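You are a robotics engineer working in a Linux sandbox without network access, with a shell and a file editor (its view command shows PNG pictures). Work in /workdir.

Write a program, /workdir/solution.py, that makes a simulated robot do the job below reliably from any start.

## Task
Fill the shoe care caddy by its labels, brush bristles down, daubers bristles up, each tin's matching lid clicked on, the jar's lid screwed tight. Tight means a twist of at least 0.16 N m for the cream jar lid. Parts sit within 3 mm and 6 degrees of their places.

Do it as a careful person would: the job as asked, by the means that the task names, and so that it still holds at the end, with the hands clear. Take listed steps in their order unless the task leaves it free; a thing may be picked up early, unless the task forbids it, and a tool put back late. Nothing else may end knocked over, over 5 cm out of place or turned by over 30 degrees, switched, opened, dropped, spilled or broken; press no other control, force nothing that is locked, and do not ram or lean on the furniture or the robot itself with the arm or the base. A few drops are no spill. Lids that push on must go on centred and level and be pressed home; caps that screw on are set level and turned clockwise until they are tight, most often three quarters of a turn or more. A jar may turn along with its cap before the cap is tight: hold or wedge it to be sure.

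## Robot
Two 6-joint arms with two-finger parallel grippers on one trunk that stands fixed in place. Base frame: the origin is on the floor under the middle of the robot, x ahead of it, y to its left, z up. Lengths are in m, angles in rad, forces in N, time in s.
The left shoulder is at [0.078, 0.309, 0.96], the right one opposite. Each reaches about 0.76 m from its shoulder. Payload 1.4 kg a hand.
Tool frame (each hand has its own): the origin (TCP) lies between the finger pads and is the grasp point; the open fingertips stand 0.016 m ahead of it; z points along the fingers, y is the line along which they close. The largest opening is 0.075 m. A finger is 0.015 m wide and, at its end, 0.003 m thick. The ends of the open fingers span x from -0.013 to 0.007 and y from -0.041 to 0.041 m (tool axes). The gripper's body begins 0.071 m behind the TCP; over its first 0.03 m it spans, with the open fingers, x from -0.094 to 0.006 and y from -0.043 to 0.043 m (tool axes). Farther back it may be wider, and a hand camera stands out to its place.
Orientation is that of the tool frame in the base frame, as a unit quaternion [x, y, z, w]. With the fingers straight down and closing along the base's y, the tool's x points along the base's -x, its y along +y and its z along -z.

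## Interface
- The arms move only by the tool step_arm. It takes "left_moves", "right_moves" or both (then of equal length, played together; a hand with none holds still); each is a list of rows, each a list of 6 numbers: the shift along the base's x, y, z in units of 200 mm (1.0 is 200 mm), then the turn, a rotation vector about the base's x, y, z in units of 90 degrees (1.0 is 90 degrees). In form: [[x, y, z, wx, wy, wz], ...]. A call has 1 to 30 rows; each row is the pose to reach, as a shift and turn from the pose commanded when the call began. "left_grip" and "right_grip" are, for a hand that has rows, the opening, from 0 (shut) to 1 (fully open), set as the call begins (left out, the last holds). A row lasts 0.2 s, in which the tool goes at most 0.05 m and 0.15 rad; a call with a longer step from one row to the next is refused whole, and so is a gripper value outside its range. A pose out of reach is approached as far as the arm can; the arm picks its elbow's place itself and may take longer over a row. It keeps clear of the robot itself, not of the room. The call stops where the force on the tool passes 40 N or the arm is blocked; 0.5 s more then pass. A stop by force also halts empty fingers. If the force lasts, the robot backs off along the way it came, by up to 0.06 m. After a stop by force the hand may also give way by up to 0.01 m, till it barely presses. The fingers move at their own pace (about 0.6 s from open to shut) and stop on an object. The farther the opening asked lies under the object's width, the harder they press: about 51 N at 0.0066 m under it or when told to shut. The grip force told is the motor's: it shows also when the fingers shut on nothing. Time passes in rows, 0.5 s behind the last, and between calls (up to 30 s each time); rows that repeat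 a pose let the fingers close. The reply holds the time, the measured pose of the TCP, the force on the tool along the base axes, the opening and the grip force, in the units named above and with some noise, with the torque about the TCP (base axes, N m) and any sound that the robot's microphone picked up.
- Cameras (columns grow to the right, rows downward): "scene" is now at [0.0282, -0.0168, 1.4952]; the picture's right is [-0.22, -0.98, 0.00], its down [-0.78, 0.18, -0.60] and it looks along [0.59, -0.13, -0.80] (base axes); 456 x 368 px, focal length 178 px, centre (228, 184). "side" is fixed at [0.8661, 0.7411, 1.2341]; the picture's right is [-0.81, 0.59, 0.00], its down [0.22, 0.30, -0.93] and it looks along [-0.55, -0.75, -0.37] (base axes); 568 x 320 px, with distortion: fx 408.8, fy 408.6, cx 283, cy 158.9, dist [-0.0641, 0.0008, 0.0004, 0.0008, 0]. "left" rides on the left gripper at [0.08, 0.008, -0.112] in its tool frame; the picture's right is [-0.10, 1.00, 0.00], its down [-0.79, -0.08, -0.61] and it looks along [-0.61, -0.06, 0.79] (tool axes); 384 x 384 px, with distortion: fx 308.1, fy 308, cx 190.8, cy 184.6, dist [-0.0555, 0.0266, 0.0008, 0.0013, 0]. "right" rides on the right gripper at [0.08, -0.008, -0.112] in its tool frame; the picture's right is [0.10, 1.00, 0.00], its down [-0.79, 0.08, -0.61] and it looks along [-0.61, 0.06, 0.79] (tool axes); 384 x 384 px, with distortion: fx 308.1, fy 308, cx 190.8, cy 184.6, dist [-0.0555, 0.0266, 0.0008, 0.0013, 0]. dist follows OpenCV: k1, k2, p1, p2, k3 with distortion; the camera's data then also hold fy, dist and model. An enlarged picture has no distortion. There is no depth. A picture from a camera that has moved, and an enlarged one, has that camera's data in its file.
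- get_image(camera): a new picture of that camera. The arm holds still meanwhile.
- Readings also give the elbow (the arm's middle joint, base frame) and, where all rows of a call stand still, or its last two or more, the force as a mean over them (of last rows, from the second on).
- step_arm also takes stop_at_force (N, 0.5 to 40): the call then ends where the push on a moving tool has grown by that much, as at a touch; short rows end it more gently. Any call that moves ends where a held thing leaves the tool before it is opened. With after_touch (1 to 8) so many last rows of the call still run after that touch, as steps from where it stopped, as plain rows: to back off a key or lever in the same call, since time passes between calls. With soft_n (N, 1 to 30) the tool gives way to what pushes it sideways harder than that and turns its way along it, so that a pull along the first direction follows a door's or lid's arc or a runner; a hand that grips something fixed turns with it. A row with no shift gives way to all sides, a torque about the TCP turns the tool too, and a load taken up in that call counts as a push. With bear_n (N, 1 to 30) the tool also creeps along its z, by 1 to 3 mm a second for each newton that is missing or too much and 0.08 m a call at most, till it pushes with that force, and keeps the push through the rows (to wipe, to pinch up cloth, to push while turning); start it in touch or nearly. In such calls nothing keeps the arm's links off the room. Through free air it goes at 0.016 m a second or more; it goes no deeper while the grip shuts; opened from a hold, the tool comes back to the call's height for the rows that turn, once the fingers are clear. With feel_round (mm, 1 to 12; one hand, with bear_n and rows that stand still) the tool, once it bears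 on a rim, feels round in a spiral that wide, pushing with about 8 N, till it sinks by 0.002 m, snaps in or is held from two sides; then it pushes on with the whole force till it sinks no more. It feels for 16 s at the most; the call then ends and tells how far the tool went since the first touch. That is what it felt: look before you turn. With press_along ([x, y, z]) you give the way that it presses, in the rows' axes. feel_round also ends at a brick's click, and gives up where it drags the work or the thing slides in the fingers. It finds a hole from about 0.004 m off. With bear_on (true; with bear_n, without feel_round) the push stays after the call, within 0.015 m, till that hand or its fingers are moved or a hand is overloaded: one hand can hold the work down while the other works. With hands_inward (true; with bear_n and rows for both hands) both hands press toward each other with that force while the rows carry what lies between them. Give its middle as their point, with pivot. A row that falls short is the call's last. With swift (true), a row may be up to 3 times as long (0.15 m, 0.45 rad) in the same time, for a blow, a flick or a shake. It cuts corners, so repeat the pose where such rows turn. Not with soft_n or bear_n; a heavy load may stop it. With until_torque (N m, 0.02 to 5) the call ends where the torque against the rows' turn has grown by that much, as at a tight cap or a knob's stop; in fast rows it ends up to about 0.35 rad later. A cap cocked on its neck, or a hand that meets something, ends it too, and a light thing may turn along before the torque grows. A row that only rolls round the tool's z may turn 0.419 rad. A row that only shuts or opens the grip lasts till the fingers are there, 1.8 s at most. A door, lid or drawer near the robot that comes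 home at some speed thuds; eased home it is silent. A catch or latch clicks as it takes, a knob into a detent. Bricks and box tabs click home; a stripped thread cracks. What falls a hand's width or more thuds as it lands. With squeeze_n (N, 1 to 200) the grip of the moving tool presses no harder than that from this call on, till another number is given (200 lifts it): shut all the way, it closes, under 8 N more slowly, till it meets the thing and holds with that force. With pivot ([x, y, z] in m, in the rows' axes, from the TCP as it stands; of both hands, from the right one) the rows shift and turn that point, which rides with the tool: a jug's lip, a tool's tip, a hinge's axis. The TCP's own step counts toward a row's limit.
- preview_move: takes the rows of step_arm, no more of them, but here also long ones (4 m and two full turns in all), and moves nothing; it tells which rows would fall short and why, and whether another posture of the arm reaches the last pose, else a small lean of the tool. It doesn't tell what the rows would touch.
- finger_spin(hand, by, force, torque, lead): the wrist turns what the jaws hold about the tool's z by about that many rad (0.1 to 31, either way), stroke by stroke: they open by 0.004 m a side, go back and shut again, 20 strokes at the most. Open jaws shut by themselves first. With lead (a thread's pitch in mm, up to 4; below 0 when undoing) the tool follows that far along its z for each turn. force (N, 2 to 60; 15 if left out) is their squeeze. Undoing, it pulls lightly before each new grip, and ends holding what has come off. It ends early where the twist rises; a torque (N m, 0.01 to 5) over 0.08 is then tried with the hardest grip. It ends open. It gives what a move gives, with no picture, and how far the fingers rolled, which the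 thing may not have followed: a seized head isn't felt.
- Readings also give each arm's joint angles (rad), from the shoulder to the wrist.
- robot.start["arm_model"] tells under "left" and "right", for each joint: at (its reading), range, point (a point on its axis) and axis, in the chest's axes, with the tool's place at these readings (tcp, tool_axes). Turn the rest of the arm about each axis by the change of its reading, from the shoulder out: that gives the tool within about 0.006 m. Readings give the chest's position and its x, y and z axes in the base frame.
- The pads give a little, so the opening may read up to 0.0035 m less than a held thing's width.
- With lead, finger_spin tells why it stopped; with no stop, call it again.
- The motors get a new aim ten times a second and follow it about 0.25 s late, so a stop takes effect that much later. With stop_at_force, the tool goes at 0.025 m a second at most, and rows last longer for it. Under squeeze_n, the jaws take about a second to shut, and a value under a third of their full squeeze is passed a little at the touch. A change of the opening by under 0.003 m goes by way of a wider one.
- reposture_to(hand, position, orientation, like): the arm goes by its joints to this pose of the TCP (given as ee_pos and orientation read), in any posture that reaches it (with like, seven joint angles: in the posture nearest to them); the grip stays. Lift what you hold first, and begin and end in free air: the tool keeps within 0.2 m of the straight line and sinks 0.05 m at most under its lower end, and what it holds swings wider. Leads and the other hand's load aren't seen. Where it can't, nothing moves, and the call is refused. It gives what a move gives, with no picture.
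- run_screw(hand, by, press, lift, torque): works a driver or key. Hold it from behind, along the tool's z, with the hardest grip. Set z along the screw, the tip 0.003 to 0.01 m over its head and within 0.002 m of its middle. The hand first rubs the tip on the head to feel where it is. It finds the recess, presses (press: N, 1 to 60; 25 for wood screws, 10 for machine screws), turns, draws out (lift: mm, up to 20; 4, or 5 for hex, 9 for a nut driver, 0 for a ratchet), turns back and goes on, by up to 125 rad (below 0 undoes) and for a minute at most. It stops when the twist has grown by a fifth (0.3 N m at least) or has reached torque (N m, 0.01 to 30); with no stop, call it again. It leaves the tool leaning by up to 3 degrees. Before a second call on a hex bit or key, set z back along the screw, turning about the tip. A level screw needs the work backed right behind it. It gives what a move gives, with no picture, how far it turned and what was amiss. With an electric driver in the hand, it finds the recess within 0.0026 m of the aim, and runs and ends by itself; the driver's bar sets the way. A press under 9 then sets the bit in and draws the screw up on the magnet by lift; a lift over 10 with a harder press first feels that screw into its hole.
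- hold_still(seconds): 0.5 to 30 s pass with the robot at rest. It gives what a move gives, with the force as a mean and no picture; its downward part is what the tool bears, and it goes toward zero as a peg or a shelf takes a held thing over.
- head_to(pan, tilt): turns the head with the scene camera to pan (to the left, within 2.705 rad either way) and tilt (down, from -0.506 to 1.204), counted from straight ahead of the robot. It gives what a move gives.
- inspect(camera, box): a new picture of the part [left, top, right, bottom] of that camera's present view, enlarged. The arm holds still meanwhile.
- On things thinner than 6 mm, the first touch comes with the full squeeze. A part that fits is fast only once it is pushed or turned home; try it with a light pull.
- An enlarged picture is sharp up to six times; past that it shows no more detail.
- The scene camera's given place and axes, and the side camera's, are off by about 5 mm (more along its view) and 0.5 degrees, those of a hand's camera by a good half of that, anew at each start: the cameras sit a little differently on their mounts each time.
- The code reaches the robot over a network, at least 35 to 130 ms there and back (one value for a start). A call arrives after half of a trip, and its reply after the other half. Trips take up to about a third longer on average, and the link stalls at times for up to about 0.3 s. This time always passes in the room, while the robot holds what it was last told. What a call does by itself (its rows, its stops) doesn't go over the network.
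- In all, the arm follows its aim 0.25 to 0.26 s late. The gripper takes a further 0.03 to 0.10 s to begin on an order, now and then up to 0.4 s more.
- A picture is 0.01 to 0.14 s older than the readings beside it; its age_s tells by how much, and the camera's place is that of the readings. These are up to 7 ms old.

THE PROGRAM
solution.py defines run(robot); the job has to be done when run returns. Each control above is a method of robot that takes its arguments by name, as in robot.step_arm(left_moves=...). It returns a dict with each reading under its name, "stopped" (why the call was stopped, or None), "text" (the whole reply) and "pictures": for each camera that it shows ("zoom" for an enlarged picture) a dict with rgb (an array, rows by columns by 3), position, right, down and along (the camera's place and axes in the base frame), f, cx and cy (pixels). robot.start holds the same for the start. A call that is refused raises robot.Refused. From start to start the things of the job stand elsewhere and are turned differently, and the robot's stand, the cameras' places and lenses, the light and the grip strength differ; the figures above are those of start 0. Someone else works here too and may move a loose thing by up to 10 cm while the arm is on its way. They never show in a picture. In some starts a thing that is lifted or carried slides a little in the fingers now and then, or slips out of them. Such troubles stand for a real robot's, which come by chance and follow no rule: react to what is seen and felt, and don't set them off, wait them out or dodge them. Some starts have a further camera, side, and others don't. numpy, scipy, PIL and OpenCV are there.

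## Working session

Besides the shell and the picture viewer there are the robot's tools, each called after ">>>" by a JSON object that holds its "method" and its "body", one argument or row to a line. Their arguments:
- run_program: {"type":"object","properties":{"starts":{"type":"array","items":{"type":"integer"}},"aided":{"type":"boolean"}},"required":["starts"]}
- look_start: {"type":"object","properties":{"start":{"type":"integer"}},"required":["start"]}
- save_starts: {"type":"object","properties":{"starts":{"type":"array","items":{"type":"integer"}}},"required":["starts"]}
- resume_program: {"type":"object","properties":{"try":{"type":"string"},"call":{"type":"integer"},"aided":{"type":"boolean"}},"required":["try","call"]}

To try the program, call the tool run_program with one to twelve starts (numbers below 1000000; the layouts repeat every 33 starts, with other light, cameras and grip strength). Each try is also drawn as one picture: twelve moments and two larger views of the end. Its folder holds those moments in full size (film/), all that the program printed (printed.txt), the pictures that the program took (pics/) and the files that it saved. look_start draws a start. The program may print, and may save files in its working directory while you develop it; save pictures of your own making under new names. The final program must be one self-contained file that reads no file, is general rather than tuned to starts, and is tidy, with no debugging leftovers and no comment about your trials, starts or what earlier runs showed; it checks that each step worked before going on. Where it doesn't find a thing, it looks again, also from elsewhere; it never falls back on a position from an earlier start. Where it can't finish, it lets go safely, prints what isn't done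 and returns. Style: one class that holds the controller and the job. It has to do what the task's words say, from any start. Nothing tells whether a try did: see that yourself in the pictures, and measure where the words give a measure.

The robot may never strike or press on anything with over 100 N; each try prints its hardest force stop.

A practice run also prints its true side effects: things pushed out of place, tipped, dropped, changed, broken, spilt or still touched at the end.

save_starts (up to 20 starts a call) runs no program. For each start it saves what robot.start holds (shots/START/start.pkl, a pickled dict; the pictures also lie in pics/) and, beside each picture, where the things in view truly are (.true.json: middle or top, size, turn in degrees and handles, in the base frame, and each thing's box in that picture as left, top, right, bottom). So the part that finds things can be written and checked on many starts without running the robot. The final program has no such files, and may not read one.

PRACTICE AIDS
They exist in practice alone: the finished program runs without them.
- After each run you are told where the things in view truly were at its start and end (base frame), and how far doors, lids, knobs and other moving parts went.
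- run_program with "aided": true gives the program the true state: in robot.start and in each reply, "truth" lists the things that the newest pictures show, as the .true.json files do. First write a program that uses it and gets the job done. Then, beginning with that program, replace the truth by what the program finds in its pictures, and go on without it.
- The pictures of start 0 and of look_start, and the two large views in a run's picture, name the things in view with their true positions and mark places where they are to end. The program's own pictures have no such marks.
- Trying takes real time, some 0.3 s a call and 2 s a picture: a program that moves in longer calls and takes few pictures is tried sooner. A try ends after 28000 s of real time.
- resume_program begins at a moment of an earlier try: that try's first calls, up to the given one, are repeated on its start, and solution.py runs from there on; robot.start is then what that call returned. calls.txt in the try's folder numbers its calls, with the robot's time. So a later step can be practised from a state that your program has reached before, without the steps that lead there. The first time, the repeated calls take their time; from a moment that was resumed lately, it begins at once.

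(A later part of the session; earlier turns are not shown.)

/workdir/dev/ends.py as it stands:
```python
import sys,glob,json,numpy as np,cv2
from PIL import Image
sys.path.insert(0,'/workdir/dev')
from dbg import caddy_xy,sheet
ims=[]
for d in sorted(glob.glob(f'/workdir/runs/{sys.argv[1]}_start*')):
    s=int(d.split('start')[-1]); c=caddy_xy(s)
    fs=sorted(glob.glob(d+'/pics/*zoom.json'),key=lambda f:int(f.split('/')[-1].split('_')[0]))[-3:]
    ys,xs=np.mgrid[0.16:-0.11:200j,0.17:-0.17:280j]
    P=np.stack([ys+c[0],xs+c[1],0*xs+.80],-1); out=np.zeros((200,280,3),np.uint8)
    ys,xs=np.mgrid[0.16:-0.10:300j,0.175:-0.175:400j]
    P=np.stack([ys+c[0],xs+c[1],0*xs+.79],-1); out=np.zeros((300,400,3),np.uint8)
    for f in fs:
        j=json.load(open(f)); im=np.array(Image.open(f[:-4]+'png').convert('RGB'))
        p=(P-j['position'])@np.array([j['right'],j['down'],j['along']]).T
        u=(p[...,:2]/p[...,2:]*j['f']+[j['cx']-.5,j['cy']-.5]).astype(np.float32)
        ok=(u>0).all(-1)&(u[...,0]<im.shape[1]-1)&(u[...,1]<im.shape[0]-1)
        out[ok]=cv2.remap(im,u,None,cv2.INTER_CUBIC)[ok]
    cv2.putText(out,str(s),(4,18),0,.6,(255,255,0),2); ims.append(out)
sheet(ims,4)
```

>>> {"method": "run_program", "body": {
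  "starts": [1135,1136,1137,1138,1139,1140,1141,1142,1143],
  "aided": false
}}

```text
start 1135: the program ran to its end; ended at 1106 s after 609 calls; force stops 0; side effects: none; picture: runs/062_start1135/film.png
truly, at the start (base frame, m): black wax tin middle [0.39, 0.255, 0.775], turned -90.0 degrees; brown wax tin middle [0.482, 0.437, 0.764], turned 100.0 degrees; red wax tin middle [0.525, 0.232, 0.775], turned -42.0 degrees; shoe cream jar middle [0.55, 0.345, 0.787], turned -90.0 degrees; horsehair brush middle [0.53, -0.315, 0.779], turned 0.0 degrees; suede block middle [0.637, 0.089, 0.763], turned -95.0 degrees; black dauber middle [0.456, 0.213, 0.811], turned 174.0 degrees; white dauber middle [0.405, 0.193, 0.811], turned -92.0 degrees; black wax lid middle [0.545, -0.235, 0.769], turned -90.0 degrees; brown wax lid middle [0.325, -0.199, 0.766], turned 156.0 degrees; red wax lid middle [0.339, -0.349, 0.769], turned 109.0 degrees; cream jar lid middle [0.354, 0.361, 0.769], turned 38.0 degrees; shoe care work board middle [0.465, 0.0, 0.768], turned -90.0 degrees; shoe care caddy middle [0.485, 0.0, 0.782], turned -90.0 degrees; spray trigger middle [0.722, -0.412, 0.948], turned to -0.0 degrees (shut 0.0, open 20.0); shoe cleaner spray bottle middle [0.696, -0.414, 0.872], turned -174.0 degrees
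truly, at the end (base frame, m): black wax tin middle [0.45, 0.112, 0.785], turned 165.0 degrees; brown wax tin middle [0.449, 0.037, 0.785], turned -6.0 degrees; red wax tin middle [0.449, -0.037, 0.785], turned -132.0 degrees; shoe cream jar middle [0.448, -0.111, 0.797], turned 154.0 degrees; horsehair brush middle [0.549, 0.084, 0.789], turned 90.0 degrees; suede block middle [0.55, -0.021, 0.788], turned -90.0 degrees; black dauber middle [0.551, -0.074, 0.821], turned 114.0 degrees; white dauber middle [0.551, -0.124, 0.821], turned -166.0 degrees; black wax lid middle [0.45, 0.112, 0.794], turned -47.0 degrees; brown wax lid middle [0.449, 0.037, 0.794], turned -68.0 degrees; red wax lid middle [0.449, -0.037, 0.794], turned 150.0 degrees; cream jar lid middle [0.448, -0.111, 0.819], turned -5.0 degrees; measuring jug middle [0.15, -0.83, 0.872], turned 110.0 degrees; sponge middle [-0.02, -0.8, 0.816]
truly, parts that move: spray trigger turns from 0 (shut) to 20 (open) degrees: -0 at the start, -0 to -0 on the way, -0 at the end
The caddy is filled and all lids are on.

start 1136: the program ran to its end; ended at 1712 s after 976 calls; force stops 0; side effects: none; picture: runs/062_start1136/film.png
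truly, at the start (base frame, m): black wax tin middle [0.465, 0.265, 0.775], turned 3.0 degrees; brown wax tin middle [0.555, 0.333, 0.775], turned -16.0 degrees; red wax tin middle [0.59, 0.255, 0.775], turned -90.0 degrees; shoe cream jar middle [0.581, 0.466, 0.773], turned -8.0 degrees; horsehair brush middle [0.613, -0.375, 0.779], turned 79.0 degrees; suede block middle [0.368, -0.207, 0.773], turned -48.0 degrees; black dauber middle [0.535, 0.226, 0.811], turned 5.0 degrees; white dauber middle [0.48, 0.19, 0.811], turned -90.0 degrees; black wax lid middle [0.595, -0.235, 0.769], turned -90.0 degrees; brown wax lid middle [0.378, -0.285, 0.767], turned -142.0 degrees; red wax lid middle [0.508, -0.415, 0.767], turned 149.0 degrees; cream jar lid middle [0.396, 0.391, 0.769], turned 78.0 degrees; shoe care work board middle [0.515, 0.0, 0.768], turned -90.0 degrees; shoe care caddy middle [0.535, 0.0, 0.782], turned -90.0 degrees
truly, at the end (base frame, m): black wax tin middle [0.501, 0.111, 0.785], turned -178.0 degrees; brown wax tin middle [0.5, 0.036, 0.785], turned -66.0 degrees; red wax tin middle [0.501, -0.038, 0.785], turned -136.0 degrees; shoe cream jar middle [0.499, -0.112, 0.797], turned 24.0 degrees; horsehair brush middle [0.599, 0.081, 0.789], turned -90.0 degrees; suede block middle [0.6, -0.022, 0.788], turned 88.0 degrees; black dauber middle [0.602, -0.075, 0.821], turned 12.0 degrees; white dauber middle [0.602, -0.125, 0.821], turned -120.0 degrees; black wax lid middle [0.501, 0.111, 0.794], turned -30.0 degrees; brown wax lid middle [0.5, 0.036, 0.794], turned -113.0 degrees; red wax lid middle [0.501, -0.038, 0.794], turned -135.0 degrees; cream jar lid middle [0.499, -0.112, 0.819], turned 53.0 degrees; measuring jug middle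 [0.2, -0.83, 0.872], turned 110.0 degrees; sponge middle [0.03, -0.8, 0.816]
truly, parts that move: spray trigger turns from 0 (shut) to 20 (open) degrees: -0 at the start, -0 to -0 on the way, -0 at the end
The caddy is filled and all lids are on.

start 1137: the program ran to its end; ended at 970 s after 535 calls; force stops 0; side effects: none; picture: runs/062_start1137/film.png
truly, at the start (base frame, m): black wax tin middle [0.339, 0.106, 0.775], turned -148.0 degrees; brown wax tin middle [0.365, 0.195, 0.775], turned -90.0 degrees; red wax tin middle [0.44, 0.105, 0.775], turned -90.0 degrees; shoe cream jar middle [0.418, 0.32, 0.772], turned -178.0 degrees; horsehair brush middle [0.434, -0.512, 0.779], turned 93.0 degrees; suede block middle [0.378, -0.576, 0.767], turned -170.0 degrees; black dauber middle [0.395, 0.04, 0.811], turned -90.0 degrees; white dauber middle [0.27, 0.075, 0.811], turned -80.0 degrees; black wax lid middle [0.445, -0.385, 0.769], turned -90.0 degrees; brown wax lid middle [0.224, -0.449, 0.766], turned -69.0 degrees; red wax lid middle [0.254, -0.537, 0.769], turned 7.0 degrees; cream jar lid middle [0.246, 0.192, 0.769], turned 170.0 degrees; shoe care work board middle [0.365, -0.15, 0.768], turned -90.0 degrees; lower side post middle [0.634, 0.042, 0.832], turned -88.0 degrees; shoe care caddy middle [0.385, -0.15, 0.782], turned -90.0 degrees; spray trigger middle [0.622, -0.562, 0.948], turned to -0.0 degrees (shut 0.0, open 20.0)
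truly, at the end (base frame, m): black wax tin middle [0.349, -0.039, 0.785], turned 139.0 degrees; brown wax tin middle [0.349, -0.113, 0.785], turned -31.0 degrees; red wax tin middle [0.349, -0.187, 0.785], turned -119.0 degrees; shoe cream jar middle [0.349, -0.26, 0.797], turned -90.0 degrees; horsehair brush middle [0.449, -0.067, 0.789], turned -90.0 degrees; suede block middle [0.449, -0.171, 0.788], turned -90.0 degrees; black dauber middle [0.451, -0.224, 0.821], turned -121.0 degrees; white dauber middle [0.452, -0.274, 0.821], turned -124.0 degrees; black wax lid middle [0.349, -0.039, 0.794], turned 61.0 degrees; brown wax lid middle [0.349, -0.113, 0.794], turned -24.0 degrees; red wax lid middle [0.349, -0.187, 0.794], turned 83.0 degrees; cream jar lid middle [0.349, -0.26, 0.819], turned 82.0 degrees
truly, parts that move: spray trigger turns from 0 (shut) to 20 (open) degrees: -0 at the start, -0 to -0 on the way, -0 at the end
The caddy is filled and all lids are on.

start 1138: the program ran to its end; ended at 965 s after 544 calls; force stops 0; side effects: none; picture: runs/062_start1138/film.png
truly, at the start (base frame, m): black wax tin middle [0.436, 0.166, 0.775], turned 53.0 degrees; brown wax tin middle [0.465, 0.245, 0.775], turned -90.0 degrees; red wax tin middle [0.546, 0.17, 0.775], turned -2.0 degrees; shoe cream jar middle [0.544, 0.254, 0.787], turned 44.0 degrees; horsehair brush middle [0.515, -0.453, 0.779], turned 94.0 degrees; suede block middle [0.35, -0.467, 0.778], turned 142.0 degrees; black dauber middle [0.495, 0.09, 0.811], turned -90.0 degrees; white dauber middle [0.404, 0.082, 0.811], turned -107.0 degrees; black wax lid middle [0.545, -0.335, 0.769], turned -90.0 degrees; brown wax lid middle [0.328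, -0.387, 0.767], turned -49.0 degrees; red wax lid middle [0.418, -0.491, 0.769], turned -95.0 degrees; cream jar lid middle [0.371, 0.298, 0.769], turned 96.0 degrees
truly, at the end (base frame, m): black wax tin middle [0.449, 0.012, 0.785], turned 6.0 degrees; brown wax tin middle [0.449, -0.063, 0.785], turned -139.0 degrees; red wax tin middle [0.45, -0.136, 0.785], turned -38.0 degrees; shoe cream jar middle [0.449, -0.211, 0.797], turned -71.0 degrees; horsehair brush middle [0.549, -0.019, 0.789], turned -90.0 degrees; suede block middle [0.549, -0.121, 0.788], turned 91.0 degrees; black dauber middle [0.551, -0.174, 0.821], turned -122.0 degrees; white dauber middle [0.551, -0.224, 0.821], turned -151.0 degrees; black wax lid middle [0.449, 0.012, 0.794], turned -58.0 degrees; brown wax lid middle [0.449, -0.063, 0.794], turned -92.0 degrees; red wax lid middle [0.45, -0.136, 0.794], turned -50.0 degrees; cream jar lid middle [0.449, -0.211, 0.819], turned 84.0 degrees
truly, parts that move: spray trigger turns from 0 (shut) to 20 (open) degrees: -0 at the start, -0 to -0 on the way, -0 at the end
The caddy is filled and all lids are on.

start 1139: the program ran to its end; ended at 955 s after 541 calls; force stops 0; side effects: none; picture: runs/062_start1139/film.png
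truly, at the start (base frame, m): black wax tin middle [0.363, 0.228, 0.775], turned -150.0 degrees; brown wax tin middle [0.425, 0.344, 0.764], turned 129.0 degrees; red wax tin middle [0.54, 0.155, 0.775], turned -90.0 degrees; shoe cream jar middle [0.531, 0.335, 0.781], turned 171.0 degrees; horsehair brush middle [0.535, -0.453, 0.779], turned -95.0 degrees; suede block middle [0.311, -0.428, 0.767], turned 120.0 degrees; black dauber middle [0.473, 0.122, 0.811], turned -165.0 degrees; white dauber middle [0.43, 0.09, 0.811], turned -90.0 degrees; black wax lid middle [0.532, -0.313, 0.769], turned 106.0 degrees; brown wax lid middle [0.328, -0.312, 0.768], turned -172.0 degrees; red wax lid middle [0.382, -0.405, 0.769], turned -21.0 degrees; cream jar lid middle [0.342, 0.322, 0.764], turned 27.0 degrees; shoe care work board middle [0.465, -0.1, 0.768], turned -90.0 degrees; shoe care caddy middle [0.485, -0.1, 0.782], turned -90.0 degrees
truly, at the end (base frame, m): black wax tin middle [0.449, 0.011, 0.785], turned -164.0 degrees; brown wax tin middle [0.449, -0.063, 0.785], turned 24.0 degrees; red wax tin middle [0.449, -0.137, 0.785], turned -45.0 degrees; shoe cream jar middle [0.449, -0.21, 0.797], turned -67.0 degrees; horsehair brush middle [0.55, -0.019, 0.789], turned 90.0 degrees; suede block middle [0.55, -0.121, 0.788], turned 90.0 degrees; black dauber middle [0.551, -0.174, 0.821], turned 166.0 degrees; white dauber middle [0.551, -0.224, 0.821], turned -119.0 degrees; black wax lid middle [0.449, 0.011, 0.794], turned 138.0 degrees; brown wax lid middle [0.449, -0.063, 0.794], turned 128.0 degrees; red wax lid middle [0.449, -0.137, 0.794], turned 22.0 degrees; cream jar lid middle [0.449, -0.21, 0.819], turned -91.0 degrees
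truly, parts that move: spray trigger turns from 0 (shut) to 20 (open) degrees: -0 at the start, -0 to -0 on the way, -0 at the end
The caddy is filled and all lids are on.

start 1140: the program ran to its end; ended at 1237 s after 673 calls; force stops 0; side effects: none; picture: runs/062_start1140/film.png
truly, at the start (base frame, m): black wax tin middle [0.332, 0.166, 0.775], turned 96.0 degrees; brown wax tin middle [0.411, 0.317, 0.775], turned 70.0 degrees; red wax tin middle [0.48, 0.214, 0.775], turned -179.0 degrees; shoe cream jar middle [0.492, 0.42, 0.772], turned -1.0 degrees; horsehair brush middle [0.492, -0.421, 0.779], turned -83.0 degrees; suede block middle [0.586, -0.027, 0.763], turned -67.0 degrees; black dauber middle [0.445, 0.14, 0.811], turned -90.0 degrees; white dauber middle [0.404, 0.147, 0.811], turned 10.0 degrees; black wax lid middle [0.495, -0.285, 0.769], turned -90.0 degrees; brown wax lid middle [0.375, -0.307, 0.769], turned 55.0 degrees; red wax lid middle [0.406, -0.408, 0.769], turned -108.0 degrees; cream jar lid middle [0.309, 0.347, 0.769], turned 167.0 degrees; spray trigger middle [0.672, -0.462, 0.948], turned to -0.0 degrees (shut 0.0, open 20.0); shoe cleaner spray bottle middle [0.646, -0.464, 0.872], turned -174.0 degrees; shoe care caddy middle [0.435, -0.05, 0.782], turned -90.0 degrees
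truly, at the end (base frame, m): black wax tin middle [0.399, 0.061, 0.785], turned 84.0 degrees; brown wax tin middle [0.4, -0.013, 0.785], turned 28.0 degrees; red wax tin middle [0.4, -0.087, 0.785], turned 124.0 degrees; shoe cream jar middle [0.399, -0.16, 0.797], turned 121.0 degrees; horsehair brush middle [0.501, 0.033, 0.789], turned 89.0 degrees; suede block middle [0.499, -0.072, 0.788], turned -90.0 degrees; black dauber middle [0.501, -0.124, 0.821], turned 178.0 degrees; white dauber middle [0.502, -0.174, 0.821], turned -34.0 degrees; black wax lid middle [0.399, 0.061, 0.794], turned 123.0 degrees; brown wax lid middle [0.4, -0.013, 0.794], turned 128.0 degrees; red wax lid middle [0.4, -0.087, 0.794], turned -50.0 degrees; cream jar lid middle [0.399, -0.16, 0.819], turned 126.0 degrees; measuring jug middle [0.1, -0.88, 0.872], turned 110.0 degrees
truly, parts that move: spray trigger turns from 0 (shut) to 20 (open) degrees: -0 at the start, -0 to -0 on the way, -0 at the end
The caddy is filled and all lids are on.

start 1141: the program ran to its end; ended at 1088 s after 576 calls; force stops 0; side effects: none; picture: runs/062_start1141/film.png
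truly, at the start (base frame, m): black wax tin middle [0.311, 0.206, 0.775], turned -78.0 degrees; brown wax tin middle [0.331, 0.375, 0.77], turned -3.0 degrees; red wax tin middle [0.434, 0.234, 0.775], turned 1.0 degrees; shoe cream jar middle [0.451, 0.332, 0.787], turned -89.0 degrees; horsehair brush middle [0.407, -0.452, 0.779], turned 72.0 degrees; suede block middle [0.518, -0.145, 0.772], turned -43.0 degrees; black dauber middle [0.395, 0.14, 0.811], turned -90.0 degrees; white dauber middle [0.33, 0.14, 0.811], turned -90.0 degrees; black wax lid middle [0.46, -0.327, 0.769], turned 95.0 degrees; brown wax lid middle [0.241, -0.322, 0.769], turned 87.0 degrees; red wax lid middle [0.287, -0.441, 0.769], turned 13.0 degrees; cream jar lid middle [0.25, 0.36, 0.767], turned -74.0 degrees; shoe care work board middle [0.365, -0.05, 0.768], turned -90.0 degrees; shoe care caddy middle [0.385, -0.05, 0.782], turned -90.0 degrees; spray trigger middle [0.623, -0.461, 0.948], turned to -0.0 degrees (shut 0.0, open 20.0); shoe cleaner spray bottle middle [0.596, -0.464, 0.872], turned -174.0 degrees
truly, at the end (base frame, m): black wax tin middle [0.349, 0.062, 0.785], turned -166.0 degrees; brown wax tin middle [0.349, -0.013, 0.785], turned -137.0 degrees; red wax tin middle [0.349, -0.088, 0.785], turned 2.0 degrees; shoe cream jar middle [0.349, -0.161, 0.797], turned 93.0 degrees; horsehair brush middle [0.451, 0.034, 0.789], turned -90.0 degrees; suede block middle [0.449, -0.072, 0.788], turned -90.0 degrees; black dauber middle [0.451, -0.124, 0.821], turned -151.0 degrees; white dauber middle [0.451, -0.174, 0.821], turned 166.0 degrees; black wax lid middle [0.349, 0.062, 0.794], turned -160.0 degrees; brown wax lid middle [0.349, -0.013, 0.794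], turned -157.0 degrees; red wax lid middle [0.349, -0.088, 0.794], turned 103.0 degrees; cream jar lid middle [0.349, -0.161, 0.819], turned 2.0 degrees; spray trigger middle [0.623, -0.461, 0.948], turned to -0.0 degrees (shut 0.0, open 20.0)
truly, parts that move: spray trigger turns from 0 (shut) to 20 (open) degrees: -0 at the start, -0 to -0 on the way, -0 at the end
The caddy is filled and all lids are on.

start 1142: the program ran to its end; ended at 1055 s after 614 calls; force stops 0; side effects: none; picture: runs/062_start1142/film.png
truly, at the start (base frame, m): black wax tin middle [0.334, 0.259, 0.775], turned 156.0 degrees; brown wax tin middle [0.482, 0.332, 0.775], turned 5.0 degrees; red wax tin middle [0.54, 0.255, 0.775], turned -90.0 degrees; shoe cream jar middle [0.56, 0.433, 0.781], turned 2.0 degrees; horsehair brush middle [0.53, -0.315, 0.779], turned 0.0 degrees; suede block middle [0.349, -0.004, 0.778], turned -61.0 degrees; black dauber middle [0.483, 0.217, 0.811], turned -53.0 degrees; white dauber middle [0.43, 0.19, 0.811], turned -90.0 degrees; black wax lid middle [0.521, -0.208, 0.769], turned 134.0 degrees; brown wax lid middle [0.329, -0.298, 0.768], turned 24.0 degrees; red wax lid middle [0.383, -0.395, 0.769], turned 67.0 degrees; cream jar lid middle [0.38, 0.345, 0.769], turned -90.0 degrees; shoe care work board middle [0.465, 0.0, 0.768], turned -90.0 degrees; shoe care caddy middle [0.485, 0.0, 0.782], turned -90.0 degrees; spray trigger middle [0.722, -0.412, 0.948], turned to -0.0 degrees (shut 0.0, open 20.0); shoe cleaner spray bottle middle [0.696, -0.414, 0.872], turned -174.0 degrees
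truly, at the end (base frame, m): black wax tin middle [0.45, 0.111, 0.785], turned 110.0 degrees; brown wax tin middle [0.449, 0.036, 0.785], turned -41.0 degrees; red wax tin middle [0.449, -0.037, 0.785], turned -153.0 degrees; shoe cream jar middle [0.449, -0.111, 0.797], turned 141.0 degrees; horsehair brush middle [0.55, 0.083, 0.789], turned 90.0 degrees; suede block middle [0.55, -0.022, 0.788], turned -90.0 degrees; black dauber middle [0.551, -0.074, 0.821], turned -99.0 degrees; white dauber middle [0.552, -0.124, 0.821], turned -150.0 degrees; black wax lid middle [0.45, 0.111, 0.794], turned -167.0 degrees; brown wax lid middle [0.449, 0.036, 0.794], turned 173.0 degrees; red wax lid middle [0.449, -0.037, 0.794], turned 172.0 degrees; cream jar lid middle [0.449, -0.111, 0.819], turned -162.0 degrees; measuring jug middle [0.15, -0.83, 0.872], turned 110.0 degrees
truly, parts that move: spray trigger turns from 0 (shut) to 20 (open) degrees: -0 at the start, -0 to -0 on the way, -0 at the end
The caddy is filled and all lids are on.

start 1143: the program ran to its end; ended at 1202 s after 636 calls; force stops 0; side effects: none; picture: runs/062_start1143/film.png
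truly, at the start (base frame, m): black wax tin middle [0.236, 0.129, 0.775], turned -48.0 degrees; brown wax tin middle [0.361, 0.19, 0.775], turned 73.0 degrees; red wax tin middle [0.44, 0.155, 0.775], turned -90.0 degrees; shoe cream jar middle [0.45, 0.245, 0.787], turned -90.0 degrees; horsehair brush middle [0.365, -0.377, 0.779], turned -85.0 degrees; suede block middle [0.536, -0.1, 0.763], turned -122.0 degrees; black dauber middle [0.419, 0.091, 0.811], turned -75.0 degrees; white dauber middle [0.33, 0.09, 0.811], turned -90.0 degrees; black wax lid middle [0.445, -0.335, 0.769], turned -90.0 degrees; brown wax lid middle [0.228, -0.335, 0.768], turned 43.0 degrees; red wax lid middle [0.313, -0.524, 0.765], turned -69.0 degrees; cream jar lid middle [0.229, 0.329, 0.764], turned -47.0 degrees; shoe care caddy middle [0.385, -0.1, 0.782], turned -90.0 degrees; shoe care work board middle [0.365, -0.1, 0.768], turned -90.0 degrees; loose side post middle [0.661, -0.055, 0.926], turned -112.0 degrees; lower side post middle [0.641, -0.15, 0.832], turned -88.0 degrees
truly, at the end (base frame, m): black wax tin middle [0.349, 0.01, 0.785], turned 163.0 degrees; brown wax tin middle [0.349, -0.063, 0.785], turned 30.0 degrees; red wax tin middle [0.349, -0.138, 0.785], turned -114.0 degrees; shoe cream jar middle [0.349, -0.21, 0.797], turned 123.0 degrees; horsehair brush middle [0.45, -0.018, 0.789], turned 90.0 degrees; suede block middle [0.45, -0.122, 0.788], turned 91.0 degrees; black dauber middle [0.451, -0.174, 0.821], turned -105.0 degrees; white dauber middle [0.452, -0.224, 0.821], turned -77.0 degrees; black wax lid middle [0.349, 0.01, 0.794], turned 0.0 degrees; brown wax lid middle [0.349, -0.063, 0.794], turned 115.0 degrees; red wax lid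 middle [0.349, -0.138, 0.794], turned 49.0 degrees; cream jar lid middle [0.349, -0.21, 0.819], turned 15.0 degrees
truly, parts that move: spray trigger turns from 0 (shut) to 20 (open) degrees: -0 at the start, -0 to -0 on the way, -0 at the end
The caddy is filled and all lids are on.
```

```bash
cd /workdir; cmp solution.py runs/062_start1143/solution.py && cmp solution.py runs/059_start1111/solution.py && echo "same file as in the runs"; python -m py_compile solution.py && echo compiles; cat runs/059*/printed.txt runs/060*/printed.txt runs/062*/printed.txt | sort | uniq -c; for d in runs/059* runs/060* runs/062*; do echo -n "${d##*start}:$(grep -c reposture $d/calls.txt) "; done; echo; python dev/ends.py 062
```

```text
same file as in the runs
compiles
     33 The caddy is filled and all lids are on.
1111:14 1112:19 1113:14 1114:17 1115:18 1116:21 1117:18 1118:14 1119:15 1120:15 1121:15 1122:17 1123:19 1124:17 1125:18 1126:16 1127:20 1128:16 1129:15 1130:21 1131:18 1132:18 1133:15 1134:16 1135:18 1136:28 1137:14 1138:15 1139:13 1140:20 1141:19 1142:19 1143:19 
```

View /workdir/runs/062_start1136/film.png

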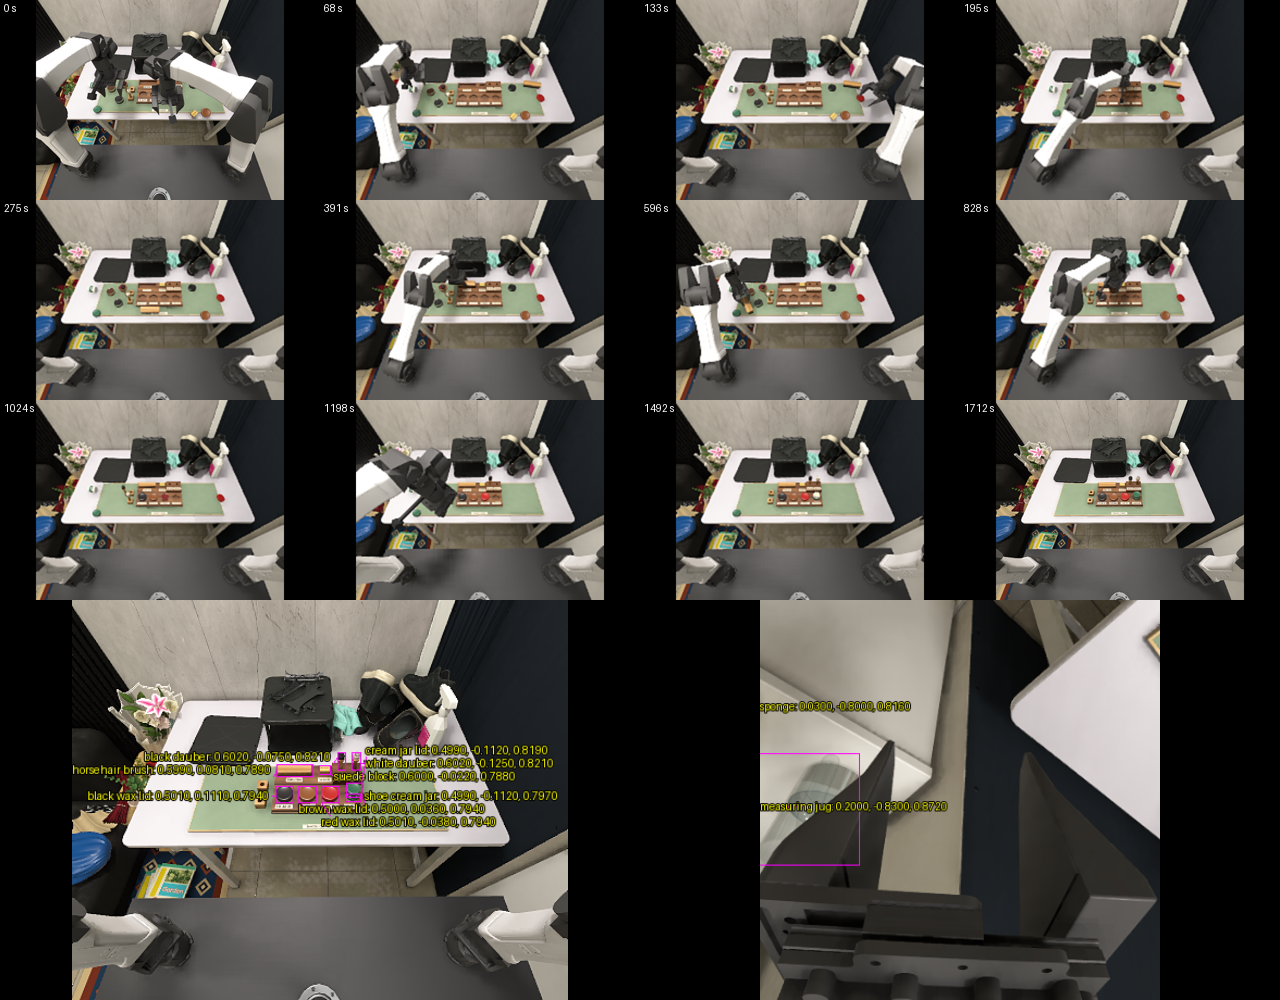

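```bash
cd /workdir && cat > dev/slips.py <<'EOF'
import sys,glob,re
code={'step_arm':'s','hold_still':'h','inspect':'i','reposture_to':'r'}
for run in sys.argv[1:]:
    for d in sorted(glob.glob(f'runs/{run}_start*')):
        rows=[l.split() for l in open(d+'/calls.txt') if l.strip()]
        seq=''.join(code.get(r[3],'x') for r in rows)
        hits=[(rows[m.start()][0],rows[m.start()][1],m.group()) for m in re.finditer(r'hs{1,4}iii',seq)]
        if hits: print(d,hits)
EOF
echo logged:; python dev/slips.py 055 056 058; grep -l DROPPED runs/05[568]*/log.txt; echo final:; python dev/slips.py 059 060 062
```

```text
logged:
runs/056_start1069 [('443', '811.8', 'hssiii')]
runs/058_start1082 [('267', '497.1', 'hsssiii')]
runs/056_start1069/log.txt
runs/058_start1082/log.txt
final:
runs/059_start1117 [('282', '541.2', 'hssiii')]
runs/060_start1125 [('189', '353.2', 'hsiii'), ('375', '675.8', 'hssssiii')]
runs/060_start1131 [('329', '609.8', 'hssiii')]
runs/062_start1141 [('99', '230.5', 'hssiii')]
runs/062_start1143 [('338', '678.2', 'hsiii')]
```

View /workdir/v.png

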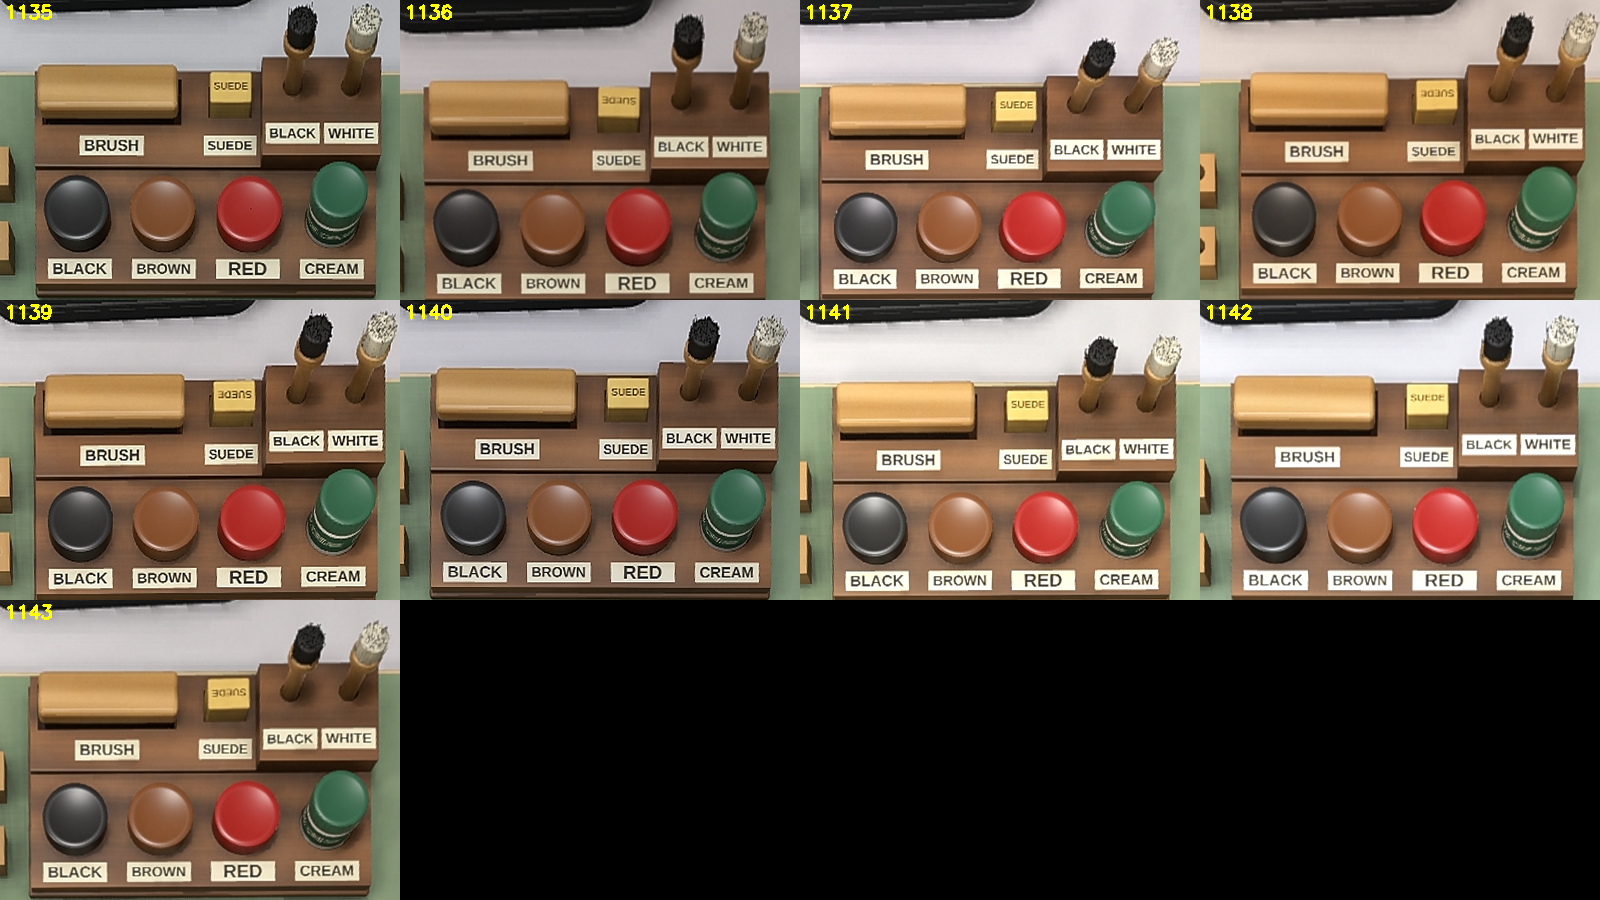

